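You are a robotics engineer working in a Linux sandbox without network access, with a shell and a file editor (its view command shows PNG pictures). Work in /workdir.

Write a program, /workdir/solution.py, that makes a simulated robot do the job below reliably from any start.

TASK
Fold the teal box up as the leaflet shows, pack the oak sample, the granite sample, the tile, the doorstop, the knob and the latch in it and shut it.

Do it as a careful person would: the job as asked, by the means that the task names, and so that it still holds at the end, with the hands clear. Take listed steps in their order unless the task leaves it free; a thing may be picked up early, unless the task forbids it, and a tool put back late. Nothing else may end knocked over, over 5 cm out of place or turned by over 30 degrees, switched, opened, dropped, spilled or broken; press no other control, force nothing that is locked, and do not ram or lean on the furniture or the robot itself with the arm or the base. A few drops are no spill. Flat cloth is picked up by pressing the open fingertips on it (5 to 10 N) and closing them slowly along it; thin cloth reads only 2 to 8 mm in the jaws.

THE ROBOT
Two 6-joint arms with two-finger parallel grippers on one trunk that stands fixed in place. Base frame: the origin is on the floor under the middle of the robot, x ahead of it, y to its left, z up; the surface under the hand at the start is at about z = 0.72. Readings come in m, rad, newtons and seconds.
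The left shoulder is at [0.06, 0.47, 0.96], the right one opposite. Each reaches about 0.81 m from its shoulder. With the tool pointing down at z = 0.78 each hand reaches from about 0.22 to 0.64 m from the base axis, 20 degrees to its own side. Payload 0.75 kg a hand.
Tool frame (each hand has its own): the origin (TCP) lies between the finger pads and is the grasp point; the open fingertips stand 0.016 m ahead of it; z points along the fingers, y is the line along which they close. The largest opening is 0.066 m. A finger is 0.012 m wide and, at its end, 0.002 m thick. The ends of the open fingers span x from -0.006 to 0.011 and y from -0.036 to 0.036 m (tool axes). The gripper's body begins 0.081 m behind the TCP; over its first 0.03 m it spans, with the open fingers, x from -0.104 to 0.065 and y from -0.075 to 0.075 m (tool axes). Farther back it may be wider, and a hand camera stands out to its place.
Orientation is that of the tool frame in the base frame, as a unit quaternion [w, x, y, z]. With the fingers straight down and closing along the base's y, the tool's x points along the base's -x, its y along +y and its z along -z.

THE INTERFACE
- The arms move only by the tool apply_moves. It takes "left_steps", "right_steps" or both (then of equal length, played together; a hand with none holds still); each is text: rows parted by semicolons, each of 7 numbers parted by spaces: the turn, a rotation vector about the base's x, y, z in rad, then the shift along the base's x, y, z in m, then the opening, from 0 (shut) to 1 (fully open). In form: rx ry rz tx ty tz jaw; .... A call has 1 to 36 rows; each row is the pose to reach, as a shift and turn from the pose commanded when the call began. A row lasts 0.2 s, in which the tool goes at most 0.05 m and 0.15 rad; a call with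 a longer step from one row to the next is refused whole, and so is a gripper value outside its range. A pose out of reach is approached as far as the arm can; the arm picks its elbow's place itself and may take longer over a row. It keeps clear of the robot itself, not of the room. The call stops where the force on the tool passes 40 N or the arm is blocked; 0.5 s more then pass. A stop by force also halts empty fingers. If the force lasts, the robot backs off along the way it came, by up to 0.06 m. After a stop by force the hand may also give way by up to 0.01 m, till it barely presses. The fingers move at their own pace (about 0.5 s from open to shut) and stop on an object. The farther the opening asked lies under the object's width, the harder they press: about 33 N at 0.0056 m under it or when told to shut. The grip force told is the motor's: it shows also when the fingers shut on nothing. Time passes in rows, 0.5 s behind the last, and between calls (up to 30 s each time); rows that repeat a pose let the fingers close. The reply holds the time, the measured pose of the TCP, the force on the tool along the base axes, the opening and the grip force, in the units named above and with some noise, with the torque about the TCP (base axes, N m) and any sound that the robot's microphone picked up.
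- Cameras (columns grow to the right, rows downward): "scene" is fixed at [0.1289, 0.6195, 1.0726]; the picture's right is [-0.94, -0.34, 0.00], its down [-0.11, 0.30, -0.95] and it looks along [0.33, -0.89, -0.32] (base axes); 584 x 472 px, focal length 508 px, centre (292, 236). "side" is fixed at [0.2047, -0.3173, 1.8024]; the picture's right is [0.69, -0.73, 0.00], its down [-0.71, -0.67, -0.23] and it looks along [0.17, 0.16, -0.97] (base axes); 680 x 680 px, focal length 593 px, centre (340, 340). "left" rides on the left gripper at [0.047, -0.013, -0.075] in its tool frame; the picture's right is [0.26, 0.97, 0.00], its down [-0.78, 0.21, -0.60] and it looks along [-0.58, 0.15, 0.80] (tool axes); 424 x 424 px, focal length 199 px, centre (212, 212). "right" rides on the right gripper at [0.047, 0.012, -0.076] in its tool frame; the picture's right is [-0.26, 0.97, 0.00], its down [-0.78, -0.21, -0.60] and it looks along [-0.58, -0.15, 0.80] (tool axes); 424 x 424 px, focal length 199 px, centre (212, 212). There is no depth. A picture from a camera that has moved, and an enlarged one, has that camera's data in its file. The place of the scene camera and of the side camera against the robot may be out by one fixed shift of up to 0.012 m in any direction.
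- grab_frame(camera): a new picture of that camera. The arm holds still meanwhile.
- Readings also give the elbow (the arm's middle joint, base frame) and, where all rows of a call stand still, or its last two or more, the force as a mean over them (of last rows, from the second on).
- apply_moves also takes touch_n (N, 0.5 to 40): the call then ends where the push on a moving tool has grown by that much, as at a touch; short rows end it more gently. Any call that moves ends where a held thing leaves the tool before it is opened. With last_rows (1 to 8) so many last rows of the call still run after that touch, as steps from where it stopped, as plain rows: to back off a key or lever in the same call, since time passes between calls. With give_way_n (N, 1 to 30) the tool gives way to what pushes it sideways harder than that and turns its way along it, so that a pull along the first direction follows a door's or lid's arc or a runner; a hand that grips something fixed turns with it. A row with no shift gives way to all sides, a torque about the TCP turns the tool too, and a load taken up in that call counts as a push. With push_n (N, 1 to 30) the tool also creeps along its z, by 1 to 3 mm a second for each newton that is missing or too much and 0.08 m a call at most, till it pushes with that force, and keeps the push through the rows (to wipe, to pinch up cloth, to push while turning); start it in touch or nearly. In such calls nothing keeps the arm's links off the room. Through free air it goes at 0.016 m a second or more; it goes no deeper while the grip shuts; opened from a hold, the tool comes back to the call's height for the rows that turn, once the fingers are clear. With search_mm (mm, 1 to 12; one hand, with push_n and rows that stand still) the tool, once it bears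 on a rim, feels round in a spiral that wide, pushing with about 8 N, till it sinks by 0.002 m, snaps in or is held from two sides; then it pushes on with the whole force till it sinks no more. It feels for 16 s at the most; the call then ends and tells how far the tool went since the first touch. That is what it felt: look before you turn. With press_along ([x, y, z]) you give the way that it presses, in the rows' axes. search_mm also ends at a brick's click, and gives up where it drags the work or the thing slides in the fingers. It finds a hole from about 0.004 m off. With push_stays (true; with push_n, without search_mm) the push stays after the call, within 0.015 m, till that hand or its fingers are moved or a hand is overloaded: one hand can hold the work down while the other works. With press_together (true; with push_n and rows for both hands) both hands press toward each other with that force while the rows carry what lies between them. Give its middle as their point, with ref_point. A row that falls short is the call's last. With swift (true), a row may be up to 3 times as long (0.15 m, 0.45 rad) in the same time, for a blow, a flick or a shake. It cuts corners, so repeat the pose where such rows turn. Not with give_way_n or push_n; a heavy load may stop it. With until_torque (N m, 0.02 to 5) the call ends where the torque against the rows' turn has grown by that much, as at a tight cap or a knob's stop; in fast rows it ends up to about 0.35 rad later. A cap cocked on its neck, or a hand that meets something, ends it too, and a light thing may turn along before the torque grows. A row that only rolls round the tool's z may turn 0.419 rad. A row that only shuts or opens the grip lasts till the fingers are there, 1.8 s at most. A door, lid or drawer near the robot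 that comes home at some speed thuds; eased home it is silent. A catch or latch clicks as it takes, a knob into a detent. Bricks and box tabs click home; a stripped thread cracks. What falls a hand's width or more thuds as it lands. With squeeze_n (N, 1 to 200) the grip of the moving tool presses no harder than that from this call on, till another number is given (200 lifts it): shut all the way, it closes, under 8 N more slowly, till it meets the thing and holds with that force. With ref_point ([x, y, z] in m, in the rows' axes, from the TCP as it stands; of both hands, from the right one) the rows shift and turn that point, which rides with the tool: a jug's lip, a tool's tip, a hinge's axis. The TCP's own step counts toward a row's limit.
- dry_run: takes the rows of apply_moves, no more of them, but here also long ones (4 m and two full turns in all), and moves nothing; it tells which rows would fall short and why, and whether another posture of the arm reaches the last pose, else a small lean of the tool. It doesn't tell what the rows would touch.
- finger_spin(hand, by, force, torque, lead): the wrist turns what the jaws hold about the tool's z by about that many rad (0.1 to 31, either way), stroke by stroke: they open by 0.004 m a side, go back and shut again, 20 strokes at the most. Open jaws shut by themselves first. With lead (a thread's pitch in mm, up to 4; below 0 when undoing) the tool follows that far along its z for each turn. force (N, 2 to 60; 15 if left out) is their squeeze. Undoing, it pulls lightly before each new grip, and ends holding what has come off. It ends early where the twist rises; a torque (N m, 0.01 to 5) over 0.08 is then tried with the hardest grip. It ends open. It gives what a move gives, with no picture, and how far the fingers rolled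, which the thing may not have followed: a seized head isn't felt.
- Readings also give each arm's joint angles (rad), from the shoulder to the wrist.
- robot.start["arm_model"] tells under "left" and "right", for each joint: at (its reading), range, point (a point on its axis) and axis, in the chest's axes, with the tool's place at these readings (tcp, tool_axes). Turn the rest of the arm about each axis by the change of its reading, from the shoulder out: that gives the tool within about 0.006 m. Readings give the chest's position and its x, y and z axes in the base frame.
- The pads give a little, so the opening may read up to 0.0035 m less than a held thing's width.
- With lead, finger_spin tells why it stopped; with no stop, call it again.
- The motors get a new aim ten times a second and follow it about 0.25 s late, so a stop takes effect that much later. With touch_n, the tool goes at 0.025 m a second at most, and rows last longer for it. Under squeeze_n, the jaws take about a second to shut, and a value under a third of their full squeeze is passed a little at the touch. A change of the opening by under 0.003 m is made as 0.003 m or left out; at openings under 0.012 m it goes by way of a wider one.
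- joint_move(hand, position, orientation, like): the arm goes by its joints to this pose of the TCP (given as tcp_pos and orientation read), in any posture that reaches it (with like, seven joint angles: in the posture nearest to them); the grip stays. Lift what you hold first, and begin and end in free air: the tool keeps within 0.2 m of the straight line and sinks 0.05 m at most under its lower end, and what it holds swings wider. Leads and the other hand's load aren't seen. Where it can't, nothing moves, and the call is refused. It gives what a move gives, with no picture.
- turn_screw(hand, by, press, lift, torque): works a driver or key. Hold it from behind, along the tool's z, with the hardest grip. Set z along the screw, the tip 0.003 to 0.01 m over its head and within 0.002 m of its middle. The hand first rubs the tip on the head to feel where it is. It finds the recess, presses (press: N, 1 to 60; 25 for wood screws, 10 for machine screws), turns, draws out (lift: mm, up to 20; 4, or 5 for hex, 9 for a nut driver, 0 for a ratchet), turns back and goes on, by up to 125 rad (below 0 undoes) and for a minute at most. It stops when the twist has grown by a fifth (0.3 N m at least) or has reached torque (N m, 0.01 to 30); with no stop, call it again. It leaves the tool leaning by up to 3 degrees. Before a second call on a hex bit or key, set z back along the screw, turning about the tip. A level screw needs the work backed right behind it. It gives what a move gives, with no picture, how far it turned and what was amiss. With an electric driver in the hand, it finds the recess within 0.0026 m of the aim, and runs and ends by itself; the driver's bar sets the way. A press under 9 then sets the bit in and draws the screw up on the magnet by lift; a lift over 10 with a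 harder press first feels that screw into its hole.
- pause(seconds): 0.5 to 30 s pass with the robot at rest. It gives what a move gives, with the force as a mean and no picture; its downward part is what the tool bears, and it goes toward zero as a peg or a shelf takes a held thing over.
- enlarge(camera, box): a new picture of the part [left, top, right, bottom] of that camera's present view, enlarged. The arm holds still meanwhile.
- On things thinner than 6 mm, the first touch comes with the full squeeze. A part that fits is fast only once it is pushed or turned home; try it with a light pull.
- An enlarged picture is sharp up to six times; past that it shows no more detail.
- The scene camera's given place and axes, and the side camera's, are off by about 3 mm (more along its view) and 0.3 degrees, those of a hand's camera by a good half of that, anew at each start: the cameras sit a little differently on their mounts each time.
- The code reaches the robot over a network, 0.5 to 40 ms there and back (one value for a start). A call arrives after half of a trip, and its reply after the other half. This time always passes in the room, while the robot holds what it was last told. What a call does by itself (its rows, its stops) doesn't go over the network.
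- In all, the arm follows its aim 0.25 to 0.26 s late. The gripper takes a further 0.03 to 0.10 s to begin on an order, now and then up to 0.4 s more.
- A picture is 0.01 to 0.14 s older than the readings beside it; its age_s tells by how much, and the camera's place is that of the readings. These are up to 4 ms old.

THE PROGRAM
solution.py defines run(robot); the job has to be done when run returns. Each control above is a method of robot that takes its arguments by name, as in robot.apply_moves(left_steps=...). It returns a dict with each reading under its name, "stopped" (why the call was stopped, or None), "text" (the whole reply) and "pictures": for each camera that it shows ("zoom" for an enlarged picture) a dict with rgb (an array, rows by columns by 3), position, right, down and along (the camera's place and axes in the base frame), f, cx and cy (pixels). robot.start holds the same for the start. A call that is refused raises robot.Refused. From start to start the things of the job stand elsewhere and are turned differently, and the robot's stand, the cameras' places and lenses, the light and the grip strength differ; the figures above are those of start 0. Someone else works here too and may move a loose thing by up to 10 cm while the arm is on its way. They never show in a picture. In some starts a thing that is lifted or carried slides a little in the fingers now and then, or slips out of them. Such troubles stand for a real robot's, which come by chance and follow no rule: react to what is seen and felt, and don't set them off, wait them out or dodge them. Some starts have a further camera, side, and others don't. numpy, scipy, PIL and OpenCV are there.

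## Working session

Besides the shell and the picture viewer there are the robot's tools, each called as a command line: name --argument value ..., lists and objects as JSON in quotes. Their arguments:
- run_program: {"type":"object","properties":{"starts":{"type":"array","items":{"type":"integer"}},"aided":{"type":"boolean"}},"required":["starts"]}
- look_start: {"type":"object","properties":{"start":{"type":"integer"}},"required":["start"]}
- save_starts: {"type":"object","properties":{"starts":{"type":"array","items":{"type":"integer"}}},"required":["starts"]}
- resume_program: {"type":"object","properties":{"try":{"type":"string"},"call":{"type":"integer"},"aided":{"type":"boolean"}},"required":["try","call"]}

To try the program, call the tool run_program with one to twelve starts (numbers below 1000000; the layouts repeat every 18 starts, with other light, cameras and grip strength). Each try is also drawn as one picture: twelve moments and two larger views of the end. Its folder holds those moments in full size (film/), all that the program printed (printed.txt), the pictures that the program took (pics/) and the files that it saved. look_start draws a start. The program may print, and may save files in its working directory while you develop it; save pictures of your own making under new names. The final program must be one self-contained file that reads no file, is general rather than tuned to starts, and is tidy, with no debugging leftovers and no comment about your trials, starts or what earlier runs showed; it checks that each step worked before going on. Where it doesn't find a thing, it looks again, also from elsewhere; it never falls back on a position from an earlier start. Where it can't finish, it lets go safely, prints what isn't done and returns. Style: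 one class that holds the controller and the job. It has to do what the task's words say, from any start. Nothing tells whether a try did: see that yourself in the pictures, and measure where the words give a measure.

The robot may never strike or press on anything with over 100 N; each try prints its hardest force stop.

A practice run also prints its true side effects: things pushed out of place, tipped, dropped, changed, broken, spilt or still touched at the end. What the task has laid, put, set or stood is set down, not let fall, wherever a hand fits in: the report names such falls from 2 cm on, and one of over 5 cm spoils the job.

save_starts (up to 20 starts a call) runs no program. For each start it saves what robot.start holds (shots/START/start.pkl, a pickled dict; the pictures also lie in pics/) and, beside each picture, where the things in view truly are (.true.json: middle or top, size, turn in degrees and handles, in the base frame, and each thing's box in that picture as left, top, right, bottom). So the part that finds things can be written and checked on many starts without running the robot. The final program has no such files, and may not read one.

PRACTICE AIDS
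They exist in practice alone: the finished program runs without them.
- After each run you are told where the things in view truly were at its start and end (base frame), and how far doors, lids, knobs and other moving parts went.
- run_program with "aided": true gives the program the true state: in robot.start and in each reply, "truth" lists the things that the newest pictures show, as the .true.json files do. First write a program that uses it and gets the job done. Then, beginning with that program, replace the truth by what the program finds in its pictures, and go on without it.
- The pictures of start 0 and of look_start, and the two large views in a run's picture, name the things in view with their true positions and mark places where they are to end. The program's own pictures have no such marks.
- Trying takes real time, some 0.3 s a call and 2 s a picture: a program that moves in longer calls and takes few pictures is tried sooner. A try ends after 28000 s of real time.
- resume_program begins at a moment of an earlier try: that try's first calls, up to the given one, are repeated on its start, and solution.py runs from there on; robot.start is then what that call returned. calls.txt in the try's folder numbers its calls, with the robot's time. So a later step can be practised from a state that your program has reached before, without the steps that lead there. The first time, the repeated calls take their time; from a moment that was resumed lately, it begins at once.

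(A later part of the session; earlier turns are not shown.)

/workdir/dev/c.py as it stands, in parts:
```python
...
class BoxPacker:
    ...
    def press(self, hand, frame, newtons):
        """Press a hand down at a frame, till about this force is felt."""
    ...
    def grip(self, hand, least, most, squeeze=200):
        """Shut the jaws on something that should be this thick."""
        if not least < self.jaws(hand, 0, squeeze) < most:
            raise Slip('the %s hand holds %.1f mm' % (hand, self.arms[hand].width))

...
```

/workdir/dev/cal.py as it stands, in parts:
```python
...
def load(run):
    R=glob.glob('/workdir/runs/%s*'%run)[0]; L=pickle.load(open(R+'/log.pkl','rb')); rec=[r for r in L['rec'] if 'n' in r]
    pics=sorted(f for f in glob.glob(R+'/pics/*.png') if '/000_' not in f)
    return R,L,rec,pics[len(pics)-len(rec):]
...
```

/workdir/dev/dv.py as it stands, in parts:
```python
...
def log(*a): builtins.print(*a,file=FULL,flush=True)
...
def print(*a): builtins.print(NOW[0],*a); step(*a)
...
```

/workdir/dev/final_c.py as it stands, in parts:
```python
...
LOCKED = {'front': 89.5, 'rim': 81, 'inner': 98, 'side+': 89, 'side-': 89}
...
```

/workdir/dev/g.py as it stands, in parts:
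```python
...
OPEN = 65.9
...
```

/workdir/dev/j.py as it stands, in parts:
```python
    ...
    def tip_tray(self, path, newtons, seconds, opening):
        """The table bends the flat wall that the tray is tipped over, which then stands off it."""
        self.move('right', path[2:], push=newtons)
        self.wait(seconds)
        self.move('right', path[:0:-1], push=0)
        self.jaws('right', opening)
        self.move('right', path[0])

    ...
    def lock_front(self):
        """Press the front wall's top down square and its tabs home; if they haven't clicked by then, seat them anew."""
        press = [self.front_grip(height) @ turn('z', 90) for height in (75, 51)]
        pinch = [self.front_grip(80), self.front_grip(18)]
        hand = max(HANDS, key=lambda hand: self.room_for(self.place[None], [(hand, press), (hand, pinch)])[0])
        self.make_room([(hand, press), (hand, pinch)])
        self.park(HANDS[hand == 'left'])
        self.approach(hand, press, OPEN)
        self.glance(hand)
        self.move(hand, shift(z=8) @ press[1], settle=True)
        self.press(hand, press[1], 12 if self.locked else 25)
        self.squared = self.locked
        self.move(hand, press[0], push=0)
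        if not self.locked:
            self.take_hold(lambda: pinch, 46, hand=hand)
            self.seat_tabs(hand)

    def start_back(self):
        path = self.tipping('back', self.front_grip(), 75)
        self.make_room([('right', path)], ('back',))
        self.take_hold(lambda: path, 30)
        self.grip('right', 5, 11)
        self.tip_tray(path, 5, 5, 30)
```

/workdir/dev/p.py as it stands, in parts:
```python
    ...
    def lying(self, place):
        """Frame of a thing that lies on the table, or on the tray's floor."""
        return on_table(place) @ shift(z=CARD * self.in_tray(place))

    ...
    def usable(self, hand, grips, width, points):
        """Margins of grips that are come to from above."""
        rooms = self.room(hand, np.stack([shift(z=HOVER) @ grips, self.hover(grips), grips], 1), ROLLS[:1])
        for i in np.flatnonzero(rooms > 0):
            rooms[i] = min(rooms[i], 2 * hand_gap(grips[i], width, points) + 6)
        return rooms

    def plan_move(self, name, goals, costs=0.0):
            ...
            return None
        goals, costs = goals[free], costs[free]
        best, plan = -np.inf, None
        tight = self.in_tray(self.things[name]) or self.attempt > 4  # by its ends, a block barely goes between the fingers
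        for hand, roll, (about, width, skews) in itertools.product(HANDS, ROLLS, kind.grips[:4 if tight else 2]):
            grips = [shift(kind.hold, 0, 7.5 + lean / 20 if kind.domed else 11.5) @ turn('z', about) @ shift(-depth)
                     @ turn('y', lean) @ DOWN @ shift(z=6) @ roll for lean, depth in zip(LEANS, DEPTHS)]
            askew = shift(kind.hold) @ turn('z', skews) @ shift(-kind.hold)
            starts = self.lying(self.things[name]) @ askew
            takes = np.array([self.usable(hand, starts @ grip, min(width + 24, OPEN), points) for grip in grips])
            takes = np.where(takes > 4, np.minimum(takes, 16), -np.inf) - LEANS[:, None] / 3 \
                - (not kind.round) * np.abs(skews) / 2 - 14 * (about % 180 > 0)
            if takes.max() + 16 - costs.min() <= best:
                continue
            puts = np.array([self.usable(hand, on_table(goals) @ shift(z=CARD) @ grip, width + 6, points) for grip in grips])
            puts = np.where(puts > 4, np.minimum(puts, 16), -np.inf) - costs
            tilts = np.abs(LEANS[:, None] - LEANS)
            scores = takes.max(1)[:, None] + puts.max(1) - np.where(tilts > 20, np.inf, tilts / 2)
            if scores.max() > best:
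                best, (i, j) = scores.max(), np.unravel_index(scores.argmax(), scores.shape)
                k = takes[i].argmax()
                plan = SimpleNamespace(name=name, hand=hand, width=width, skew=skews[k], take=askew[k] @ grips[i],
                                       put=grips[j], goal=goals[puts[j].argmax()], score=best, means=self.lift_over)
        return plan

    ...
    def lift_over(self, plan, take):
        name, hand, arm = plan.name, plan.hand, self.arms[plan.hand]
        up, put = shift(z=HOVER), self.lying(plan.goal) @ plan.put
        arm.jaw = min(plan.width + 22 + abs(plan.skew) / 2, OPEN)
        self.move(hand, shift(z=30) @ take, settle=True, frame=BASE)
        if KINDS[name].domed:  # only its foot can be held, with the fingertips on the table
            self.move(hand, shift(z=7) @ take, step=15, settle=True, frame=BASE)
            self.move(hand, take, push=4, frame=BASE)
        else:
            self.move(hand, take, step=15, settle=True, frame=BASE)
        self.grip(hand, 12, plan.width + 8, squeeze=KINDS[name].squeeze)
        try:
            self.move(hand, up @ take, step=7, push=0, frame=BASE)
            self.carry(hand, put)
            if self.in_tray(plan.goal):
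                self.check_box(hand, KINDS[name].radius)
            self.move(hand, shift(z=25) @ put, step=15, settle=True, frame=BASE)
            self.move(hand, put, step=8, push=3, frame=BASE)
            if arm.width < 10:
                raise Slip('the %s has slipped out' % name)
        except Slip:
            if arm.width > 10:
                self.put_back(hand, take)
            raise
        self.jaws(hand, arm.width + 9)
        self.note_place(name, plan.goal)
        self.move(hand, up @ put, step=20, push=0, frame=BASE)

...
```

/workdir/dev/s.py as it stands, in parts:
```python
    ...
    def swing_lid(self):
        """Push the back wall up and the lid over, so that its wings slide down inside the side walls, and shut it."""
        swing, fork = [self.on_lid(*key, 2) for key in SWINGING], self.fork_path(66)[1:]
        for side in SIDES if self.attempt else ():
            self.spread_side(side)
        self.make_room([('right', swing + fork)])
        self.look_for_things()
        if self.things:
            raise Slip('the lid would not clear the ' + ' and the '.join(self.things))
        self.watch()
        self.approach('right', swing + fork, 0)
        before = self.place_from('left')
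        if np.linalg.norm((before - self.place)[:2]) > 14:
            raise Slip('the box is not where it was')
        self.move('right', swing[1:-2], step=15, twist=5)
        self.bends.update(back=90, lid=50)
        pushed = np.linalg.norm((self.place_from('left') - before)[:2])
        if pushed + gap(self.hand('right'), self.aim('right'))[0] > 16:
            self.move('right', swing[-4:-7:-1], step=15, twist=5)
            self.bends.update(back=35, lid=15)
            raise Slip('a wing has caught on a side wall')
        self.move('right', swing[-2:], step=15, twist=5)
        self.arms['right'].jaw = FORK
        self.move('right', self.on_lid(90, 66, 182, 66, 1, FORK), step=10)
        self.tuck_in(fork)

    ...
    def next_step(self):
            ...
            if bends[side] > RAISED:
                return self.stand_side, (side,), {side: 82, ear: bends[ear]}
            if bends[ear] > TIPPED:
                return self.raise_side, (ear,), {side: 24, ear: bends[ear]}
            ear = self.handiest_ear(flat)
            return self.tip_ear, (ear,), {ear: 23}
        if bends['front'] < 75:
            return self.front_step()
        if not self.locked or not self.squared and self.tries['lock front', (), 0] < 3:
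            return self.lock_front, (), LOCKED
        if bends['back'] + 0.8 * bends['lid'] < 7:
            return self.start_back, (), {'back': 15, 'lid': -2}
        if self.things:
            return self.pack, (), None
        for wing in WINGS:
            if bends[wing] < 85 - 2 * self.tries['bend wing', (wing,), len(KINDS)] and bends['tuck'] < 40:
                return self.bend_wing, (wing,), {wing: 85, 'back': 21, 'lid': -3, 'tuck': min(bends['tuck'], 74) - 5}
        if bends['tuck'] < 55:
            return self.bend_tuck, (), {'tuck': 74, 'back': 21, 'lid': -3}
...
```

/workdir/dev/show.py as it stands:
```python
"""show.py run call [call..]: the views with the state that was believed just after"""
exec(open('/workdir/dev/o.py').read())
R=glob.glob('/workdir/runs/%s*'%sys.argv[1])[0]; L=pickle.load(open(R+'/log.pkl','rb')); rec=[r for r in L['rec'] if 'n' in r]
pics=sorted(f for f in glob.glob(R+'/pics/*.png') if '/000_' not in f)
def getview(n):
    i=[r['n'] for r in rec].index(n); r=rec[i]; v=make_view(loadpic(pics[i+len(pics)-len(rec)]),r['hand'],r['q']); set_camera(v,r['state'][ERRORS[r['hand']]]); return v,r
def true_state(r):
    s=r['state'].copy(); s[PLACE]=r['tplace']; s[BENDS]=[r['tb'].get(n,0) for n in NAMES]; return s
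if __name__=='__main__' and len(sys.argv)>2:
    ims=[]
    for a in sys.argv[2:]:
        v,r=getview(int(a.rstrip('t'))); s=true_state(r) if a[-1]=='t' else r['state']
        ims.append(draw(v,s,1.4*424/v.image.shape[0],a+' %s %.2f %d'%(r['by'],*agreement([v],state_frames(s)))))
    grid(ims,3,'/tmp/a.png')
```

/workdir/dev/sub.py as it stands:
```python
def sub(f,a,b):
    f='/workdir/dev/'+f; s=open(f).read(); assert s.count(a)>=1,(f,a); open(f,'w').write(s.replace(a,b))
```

resume_program --try "096_start139" --call 456 --aided true

```text
start 139: the program ran to its end; ended at 892 s after 47 calls; force stops 0; side effects: none; picture: runs/098_start139/film.png
truly, at the start (base frame, m): teal box middle [0.326, -0.14, 0.721], turned 173.0 degrees; oak sample middle [0.314, 0.245, 0.729], turned -37.0 degrees; teal box inside top [0.326, -0.141, 0.723], turned 173.0 degrees; granite sample middle [0.413, 0.164, 0.729], turned 97.0 degrees; tile middle [0.571, 0.258, 0.729], turned 13.0 degrees; doorstop middle [0.332, 0.104, 0.731], turned -41.0 degrees; knob middle [0.638, 0.171, 0.731], turned -11.0 degrees; latch middle [0.508, 0.18, 0.73], turned -174.0 degrees; teal box front wall middle [0.341, -0.014, 0.721], turned to -0.0 degrees (shut 90.0, open 0.0); teal box wall top middle [0.344, 0.014, 0.721], turned to -0.0 degrees (shut 90.0, open 0.0); teal box inner wall middle [0.347, 0.041, 0.721], turned to 0.0 degrees (shut 90.0, open 0.0); teal box left front ear middle [0.461, -0.027, 0.721], turned to -0.0 degrees (shut 90.0, open 0.0); teal box left side middle [0.446, -0.154, 0.721], turned to 0.0 degrees (shut 90.0, open 0.0); teal box right front ear middle [0.221, 0.001, 0.721], turned to -0.0 degrees (shut 90.0, open 0.0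); teal box right side middle [0.206, -0.125, 0.721], turned to 0.0 degrees (shut 90.0, open 0.0); teal box back wall middle [0.311, -0.265, 0.721], turned to -0.0 degrees (shut 90.0, open 0.0)
truly, at the end (base frame, m): teal box middle [0.353, -0.08, 0.721], turned -178.0 degrees; oak sample middle [0.314, 0.245, 0.729], turned -37.0 degrees; teal box inside top [0.353, -0.082, 0.723], turned -178.0 degrees; granite sample middle [0.413, 0.164, 0.729], turned 97.0 degrees; tile middle [0.571, 0.258, 0.729], turned 13.0 degrees; doorstop middle [0.332, 0.104, 0.731], turned -41.0 degrees; knob middle [0.638, 0.171, 0.731], turned -11.0 degrees; latch middle [0.508, 0.18, 0.73], turned -174.0 degrees; teal box wall top middle [0.35, 0.019, 0.77], turned to 90.9 degrees (shut 90.0, open 0.0); teal box inner wall middle [0.35, 0.015, 0.746], turned to 88.3 degrees (shut 90.0, open 0.0); teal box front wall middle [0.349, 0.022, 0.746], turned to 89.4 degrees (shut 90.0, open 0.0); teal box left front ear middle [0.417, 0.021, 0.746], turned to 89.6 degrees (shut 90.0, open 0.0); teal box right front ear middle [0.282, 0.016, 0.746], turned to 89.6 degrees (shut 90.0, open 0.0); teal box left side middle [0.45, -0.076, 0.746], turned to 89.3 degrees (shut 90.0, open 0.0); teal box right side middle [0.256, -0.083, 0.746], turned to 89.3 degrees (shut 90.0, open 0.0); teal box left back ear middle [0.426, -0.175, 0.746], turned to 90.3 degrees (shut 90.0, open 0.0)
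truly, parts that move: teal box front wall turns from 90 (shut) to 0 (open) degrees: -0 at the start, -3.8 to 90.6 on the way, 89.4 at the end; teal box wall top turns from 90 (shut) to 0 (open) degrees: -0 at the start, -0.1 to 103.2 on the way, 90.9 at the end; teal box inner wall turns from 90 (shut) to 0 (open) degrees: 0 at the start, 0 to 108.9 on the way, 88.3 at the end; teal box left front ear turns from 90 (shut) to 0 (open) degrees: -0 at the start, -6.8 to 157.6 on the way, 89.6 at the end; teal box left side turns from 90 (shut) to 0 (open) degrees: 0 at the start, -0.3 to 139 on the way, 89.3 at the end; teal box right front ear turns from 90 (shut) to 0 (open) degrees: -0 at the start, -6.3 to 157.5 on the way, 89.6 at the end; teal box right side turns from 90 (shut) to 0 (open) degrees: 0 at the start, -0.8 to 138.7 on the way, 89.3 at the end; teal box back wall turns from 90 (shut) to 0 (open) degrees: -0 at the start, -1.2 to 24.9 on the way, 24.9 at the end
0 before left F 1 -2 2 z 75.0 80.3 89.5 1.4 0.5 -0.0
0 press 0 12 left F -1 3 12 z 54.8 84.0 90.4 1.4 0.5 -0.0
0 press -4 12 left F -2 4 12 z 54.0 85.3 90.4 1.8 0.8 0.8
0 press 0 20 left F 2 -3 18 z 53.9 89.0 90.5 1.3 1.0 0.5
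0 press -4 20 left F -1 1 19 z 53.1 89.8 90.5 1.8 1.5 0.2
0 press -7 20 left F 0 0 18 z 53.6 89.9 90.4 2.0 2.0 0.6
0 press -10 20 left F 1 -2 18 z 43.3 90.9 89.5 2.1 6.3 0.2
0 off left F -1 0 -3 z 77.2 90.9 89.4 -0.9 12.3 0.2
```

```bash
cd /workdir/dev && python3 - <<'E'
from sub import sub
sub('j.py','''        self.press(hand, press[1], 12 if self.locked else 25)
''','''        self.press(hand, press[1], 22 if self.locked else 25)
''')
sub('j.py','''        self.grip('right', 5, 11)
        self.tip_tray(path, 5, 5, 30)
''','''        self.grip('right', 5, 11)
        self.squared = False
        self.tip_tray(path, 5, 5, 30)
''')
sub('s.py','''        if not self.locked or not self.squared and self.tries['lock front', (), 0] < 3:
            return self.lock_front, (), LOCKED
''','''        if not self.locked:
            return self.lock_front, (), LOCKED
''')
sub('s.py','''        if self.things:
            return self.pack, (), None
''','''        if not self.squared and self.tries['lock front', (), len(self.packed)] < 3:
            return self.lock_front, (), LOCKED
        if self.things:
            return self.pack, (), None
''')
E
for s in 135 136 137 138 139 140 141 142; do echo "== $s"; grep -A1 "did not work" ../runs/096_start$s/steps.txt | cut -c1-330; done; grep "knob" ../runs/096_start136/steps.txt | cut -c1-250
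```

```text
== 135
curl rim did not work: the box is not where it was
288 curl_rim  w1.8 >[420 -320 16] (302 err[-6 -1 -1]  a[0.95 0.95]) (314 err[-6 0 -1]  a[0.94 0.96]) | 
--
pack did not work: the right hand met something on its way
474 pack  knob:r[0 4] (489 err[-6 -4 -0]  a[0.99 0.99]) things knob[-2 5] door[2 3] latc[3 1 -0] gran[4 -3 -1] oak [0 4 2] tile[-3 1 1] | 
== 136
tip ear did not work: the ear slid out from between the fingers
44 tip_ear be+ w8.4 (58 err[-6 5 1]  a[0.98 0.98]) | 
--
pack did not work: stopped in row 7 (left hand): the held thing left the tool; the commanded pose is now the measured one
520 pack  knob:l[-9 4] w30.8 (542 err[-7 3 1]  a[0.97 0.97]) things gran[-5 3 1] oak [-8 4 2] knob[-9 3] latc[-1 3 2] tile[-7 2 1] door[-5 2] | 
== 137
== 138
roll in did not work: the left hand holds 0.0 mm
318 roll_in  gran:l[7 1 1] w0.0 (332 err[11 6 1]  a[0.86 0.98]) things knob[2 6] tile[-3 11 10] gran[7 3 2] latc[5 5 1] door[7 3] oak [6 8 2] | 
== 139
pack did not work: the left hand holds 0.0 mm
592 pack  knob:l[1 -6] w0.0 things knob[0 -6] tile[0 -1 1] door[1 -2] oak [-2 -1 1] latc[2 1 -0] gran[3 1 0] | 
== 140
pack did not work: the left hand holds 0.0 mm
406 pack  gran:l[8 -1 -0] w0.0 (422 err[5 1 -0]  a[0.98 0.98]) things knob[9 0] gran[9 0 1] door[7 1] oak [9 0 1] latc[9 2 0] tile[8 0 0] | 
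--
pack did not work: the tile is not where it was
563 pack  (573 err[5 3 -0]  a[0.99 0.99]) things tile[3 -6 -1] knob[9 1] gran[7 4 -0] latc[9 4 -1] door[8 1] oak [8 3 1] | 
== 141
turn ears did not work: it found no way there; nothing moved
167 turn_ears fe-,be- w1.9 >[350 -626 -0] gran:l[2 -3 1] w41.4 tile:l[0 -1 1] w43.5 w1.9 >[340 -300 0] w1.9 | fe- 91
== 142
pack did not work: stopped in row 1 (right hand): the force on the tool passed its limit at 40 N (the readings are from after the stop); the commanded pose is now the measured one
468 pack  door:r[0 7] things door[-1 2] knob[0 1] tile[-4 -5 6] gran[2 0 2] latc[1 -1 1] oak [0 1 1] | 
44 ready [426 -238 -23] err[-5.6 4.5 0.2] leaflet[630 -203]  things knob[-8 3] tile[-11 4 0] gran[-5 3 1] door[-8 2] latc[-2 2 1] oak [-7 3 2]
520 pack  knob:l[-9 4] w30.8 (542 err[-7 3 1]  a[0.97 0.97]) things gran[-5 3 1] oak [-8 4 2] knob[-9 3] latc[-1 3 2] tile[-7 2 1] door[-5 2] | 
554 pack  knob:l[-9 4] w21.6 | 
777 swing_lid  w2.6 >[360 -100 16] (795 err[-7 4 0]  a[0.97 0.97]) things tile[-7 4 2] latc[-5 3 -1] door[-4 6] gran[-4 2 1] oak [-8 3 0] knob[-4 4] (821 err[-7 7 0] tuck 48/86 a[0.96 0.96]) | back 88 lid 94 tuck 86
END calls 823 t 1543 cpu 116 {'oak ': '-50 43 12', 'gran': '-46 -45 12', 'tile': '52 41 12', 'door': '54 -57 14', 'knob': '53 -16 18', 'latc': '5 0 13'} front 90 back 88 lid 94 tuck 86 w+ 88 w- 91
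```

```bash
cd /workdir/dev && p(){ echo "#### $1 $2"; awk -v n="$2" '/^== /{f=($2==n)} f' ../runs/096_start$1/full.txt | head -${3:-14} | cut -c1-${4:-140}; }; p 136 520 12; p 136 554 12; p 135 474 9; p 139 592 8; p 138 318 8; p 140 406 8; p 142 468 10
```

```text
#### 136 520
== 520 pack 
   524 spot knob by[-0.5 0.9 0.0] err[-8.6 3.8 -43.0]
    525 l move w53.9 e[0 1 -1] F[1 -1 1] box[7 -4 -1 0] 
    528 l move w53.9 e[2 -1 1] F[-4 2 1] box[7 -4 -1 0] 
    529 l jaws 0 w30.8 e[3 -2 1] F[-2 1 0] box[7 -4 -1 0] 
   STOP stopped in row 7 (left hand): the held thing left the tool; the commanded pose is now the measured one
    530 l move w16.9 e[0 0 0] F[1 0 -0] box[7 -4 -1 0] 
    535 l move w0.0 e[1 1 -1] F[-4 3 2] box[7 -4 -1 0] 
pack did not work: stopped in row 7 (left hand): the held thing left the tool; the commanded pose is now the measured one
    536 l move w0.0 e[4 -1 4] F[1 0 -4] box[7 -4 -1 0] 
   542 survey at[311 -81 8] by[0 0 -0] err[-7.4 3.4 0.8] agree[0.97 0.97] be+ 93/90
520 pack  knob:l[-9 4] w30.8 (542 err[-7 3 1]  a[0.97 0.97]) things gran[-5 3 1] oak [-8 4 2] knob[-9 3] latc[-1 3 2] tile[-7 2 1] door[-5 2
#### 136 554
== 554 pack 
   557 spot knob by[-0.3 1.0 0.0] err[-8.9 3.7 -31.0]
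    558 l move w53.9 e[0 0 0] F[1 0 2] box[7 -4 -1 0] 
    561 l move w53.9 e[-1 0 2] F[5 -2 -4] box[7 -4 -1 0] 
    562 l jaws 0 w21.6 e[-1 1 3] F[4 -2 -1] box[7 -4 -1 0] 
    563 l move w21.6 e[2 1 2] F[0 0 -4] box[7 -4 -1 0] 
    571 l move w21.6 e[0 3 -3] F[-3 8 0] box[7 -4 -1 0] 
    572 l move w21.8 e[0 -1 0] F[-3 8 6] box[7 -4 -1 0] 
    573 l jaws 30 w30.8 e[1 -1 -3] F[1 -1 1] box[7 -4 -1 0] 
    574 l move w30.8 e[-1 -1 2] F[1 0 -3] box[7 -4 -1 0]  knob(47 -16)
554 pack  knob:l[-9 4] w21.6 | 
#### 135 474
== 474 pack 
   479 spot knob by[1.3 3.5 0.0] err[-0.2 3.9 -3.0]
    482 r move w66.0 e[0 0 0] F[2 6 -3] box[2 6 1 0] lid -2
    483 r move w65.8 e[4 8 20] F[-5 -10 16] box[2 6 1 0] 
pack did not work: the right hand met something on its way
    484 r move w66.0 e[-1 1 3] F[4 8 -2] box[2 6 1 0] 
   489 survey at[375 -77 -0] by[-4 3 0] err[-5.7 -3.8 -0.3] agree[0.99 0.99] w- -2/0
474 pack  knob:r[0 4] (489 err[-6 -4 -0]  a[0.99 0.99]) things knob[-2 5] door[2 3] latc[3 1 -0] gran[4 -3 -1] oak [0 4 2] tile[-3 1 1] | 
#### 139 592
== 592 pack 
   596 spot knob by[-0.5 -2.2 0.0] err[0.6 -5.9 11.0]
    597 l move w65.9 e[0 0 0] F[-10 4 2] box[1 1 -1 0] 
    598 l move w65.9 e[0 0 0] F[-9 4 2] box[1 1 -1 0] 
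    599 l jaws 0 w0.0 e[2 -2 2] F[-1 1 1] box[1 1 -1 0] 
pack did not work: the left hand holds 0.0 mm
    600 l move w0.0 e[-1 0 4] F[11 -4 -2] box[1 1 -1 0] 
   605 survey at[356 -22 -1] by[1 1 -1] err[0.2 0.2 -0.2] agree[0.98 0.98] be+ 94/90 w+ -3/0
#### 138 318
== 318 roll_in 
   322 spot granite sample by[1.1 -3.4 -0.1] err[7.4 1.0 1.0]
    323 l move w66.0 e[-1 0 -0] F[-3 5 2] box[-11 -5 -1 0] 
    325 l move w66.0 e[0 0 0] F[4 -7 -4] box[-11 -5 -1 0] 
    326 l jaws 0 w0.0 e[1 0 2] F[3 -5 -3] box[-11 -5 -1 0] 
roll in did not work: the left hand holds 0.0 mm
    327 l move w0.0 e[0 1 1] F[0 0 -4] box[-11 -5 -1 0] 
   332 survey at[370 -332 8] by[1 0 0] err[11.3 6.1 0.7] agree[0.86 0.98] rim 59/55 inner -3/1 be+ 93/90
#### 140 406
== 406 pack 
   410 spot granite sample by[1.3 0.7 -0.1] err[7.9 -1.4 -0.1]
    413 l move w66.0 e[0 -1 -0] F[0 0 -4] box[-3 1 0 0] back 25
    415 l move w66.0 e[0 1 -1] F[3 -5 -4] box[-3 1 0 0] 
    416 l jaws 0 w0.0 e[1 2 1] F[4 -4 -3] box[-3 1 0 0] 
pack did not work: the left hand holds 0.0 mm
    417 l move w0.0 e[2 1 0] F[0 0 -3] box[-3 1 0 0] 
   422 survey at[329 -111 1] by[2 1 0] err[4.9 0.9 -0.2] agree[0.98 0.98] 
#### 142 468
== 468 pack 
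   473 spot doorstop by[-1.4 7.5 0.0] err[-0.4 7.2 -19.0]
    477 r move w65.9 e[3 1 2] F[4 7 -4] box[1 0 1 0] 
    480 r move w65.9 e[0 0 -1] F[-4 -7 1] box[1 0 1 0] 
    481 r move w65.9 e[2 1 5] F[1 -4 14] box[1 0 1 0] 
   STOP stopped in row 1 (right hand): the force on the tool passed its limit at 40 N (the readings are from after the stop); the commanded 
pack did not work: stopped in row 1 (right hand): the force on the tool passed its limit at 40 N (the readings are from after the stop); the
    483 r jaws 54 w54.9 e[0 0 -0] F[4 6 2] box[1 0 1 0] 
    484 r move w54.7 e[3 5 20] F[6 9 -3] box[1 0 1 0] 
   491 survey at[319 -78 8] by[0 1 0] err[-1.2 0.5 -0.5] agree[0.98 0.98] be+ 92/89
```

```bash
cd /workdir/dev && cat > /tmp/q.py <<'E'
import pickle,glob,numpy as np
np.set_printoptions(precision=0,suppress=True,linewidth=200)
for st,name,a,b in ((135,'knob',479,500),(139,'knob',596,615),(138,'granite sample',322,340),(140,'granite sample',410,430),(142,'doorstop',473,500),(136,'knob',524,557)):
    L=pickle.load(open('/workdir/runs/096_start%d/log.pkl'%st,'rb')); out=[]
    for r in L['rec']:
        if 'n' in r and a<=r['n']<=b and (not out or np.abs(r['tt'][name]-out[-1][1])[:2].max()>1): out.append((r['n'],r['tt'][name]))
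    print(st,name,out)
E
python3 /tmp/q.py; python3 show.py 096_start135 479 488; grep -n "knob" ../runs/096_start135/steps.txt | cut -c1-100
```

```text
135 knob [(479, array([291., 142.,   3.]))]
139 knob [(596, array([638., 171., -11.])), (604, array([699., 180., -10.]))]
138 granite sample [(322, array([381.,  88., 100.])), (331, array([431.,   2.,  99.]))]
140 granite sample [(410, array([392., 109., -40.])), (421, array([353., 149., -39.]))]
142 doorstop [(473, array([ 268.,  157., -161.])), (490, array([ 265.,  156., -159.]))]
136 knob [(524, array([ 385.,  285., -137.])), (541, array([ 394.,  263., -149.]))]
1:44 ready [378 -354 29] err[-5.7 -1.3 -0.3] leaflet[650 -358]  things knob[-2 0] tile[3 -5 0] latc[
20:474 pack  knob:r[0 4] (489 err[-6 -4 -0]  a[0.99 0.99]) things knob[-2 5] door[2 3] latc[3 1 -0] 
21:494 pack  knob:l[-2 -3] w29.3 | 
30:693 swing_lid  w2.7 >[340 -100 8] (710 err[-3 -1 -1]  a[0.97 0.97]) things knob[-2 -1] latc[-2 1 
32:END calls 738 t 1447 cpu 94 {'oak ': '48 41 12', 'gran': '-50 -66 12', 'tile': '-51 41 12', 'door
```

View /tmp/a.png

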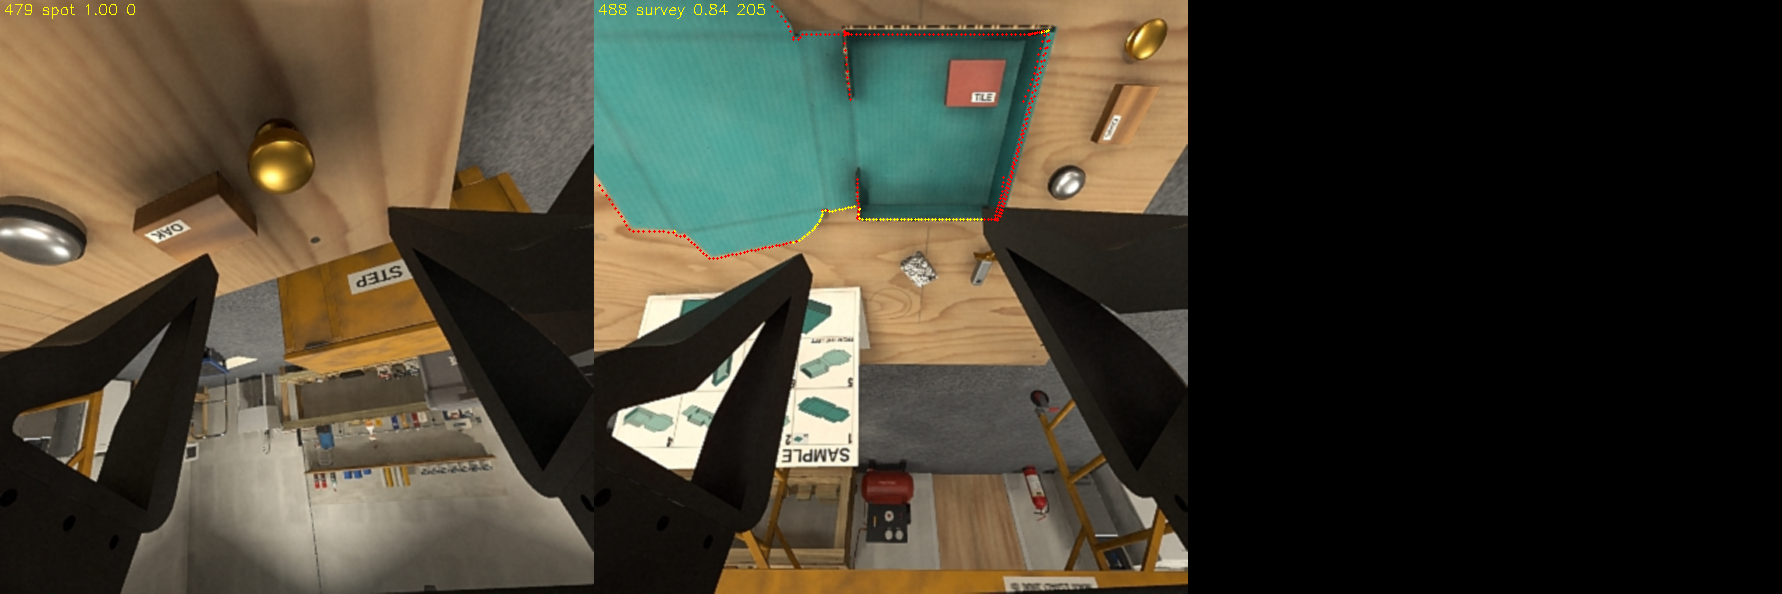

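```bash
cd /workdir/dev && python3 - <<'E'
from sub import sub
sub('p.py','''            starts = self.lying(self.things[name]) @ askew
            takes = np.array([self.usable(hand, starts @ grip, min(width + 24, OPEN), points) for grip in grips])
''','''            starts, opening = self.lying(self.things[name]) @ askew, np.clip(width + 24, 50, OPEN)
            takes = np.array([self.usable(hand, starts @ grip, opening, points) for grip in grips])
''')
sub('p.py','''width=width, skew=skews[k], take''','''width=width, opening=opening, take''')
sub('p.py','''        arm.jaw = min(plan.width + 22 + abs(plan.skew) / 2, OPEN)
''','''        arm.jaw = plan.opening
''')
E
grep -n "skew" *.py | grep -v "^final\|^p.py\|^g.py\|^l.py" | head
./dry && ./mk dev
```

```text
fake.py:55:        s.log.append('%s:%s%s%s l%d/%d k%d'%(p.name[:3],p.hand[0],'' if s.in_tray(p.goal) else ' FETCH',' LONG'*(p.width==60),np.degrees(np.arccos(-p.take[2,2])).round(),np.degrees(np.arccos(-p.put[2,2])).round(),p.skew*(not KINDS[p.name].round))); super().move_thing(p)
t9.py:15:          for roll,(about,width,skews) in itertools.product(ROLLS,kind.grips):
t9.py:18:                T=d.lying(d.things[name])@shift(kind.hold) @ turn('z', skews) @ shift(-kind.hold)@g
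t9.py:20:                for k in range(len(skews)): best.append((round(min(r[k],2*gp[k]+6),1),round(r[k],1),round(gp[k],1),about,lean,skews[k],[round(float(d.room(hand,x[None],ROLLS[:1]))) for x in (shift(z=HOVER)@T[k],d.hover(T[k]),T[k])] if r[k]>-10 else 0))
AttributeError: AttributeError: types.SimpleNamespace object has no attribute skew
 slides 0 AttributeError: types.SimpleNamespace object has no attribute skew
AttributeError: AttributeError: types.SimpleNamespace object has no attribute skew
 slides 0 AttributeError: types.SimpleNamespace object has no attribute skew
```

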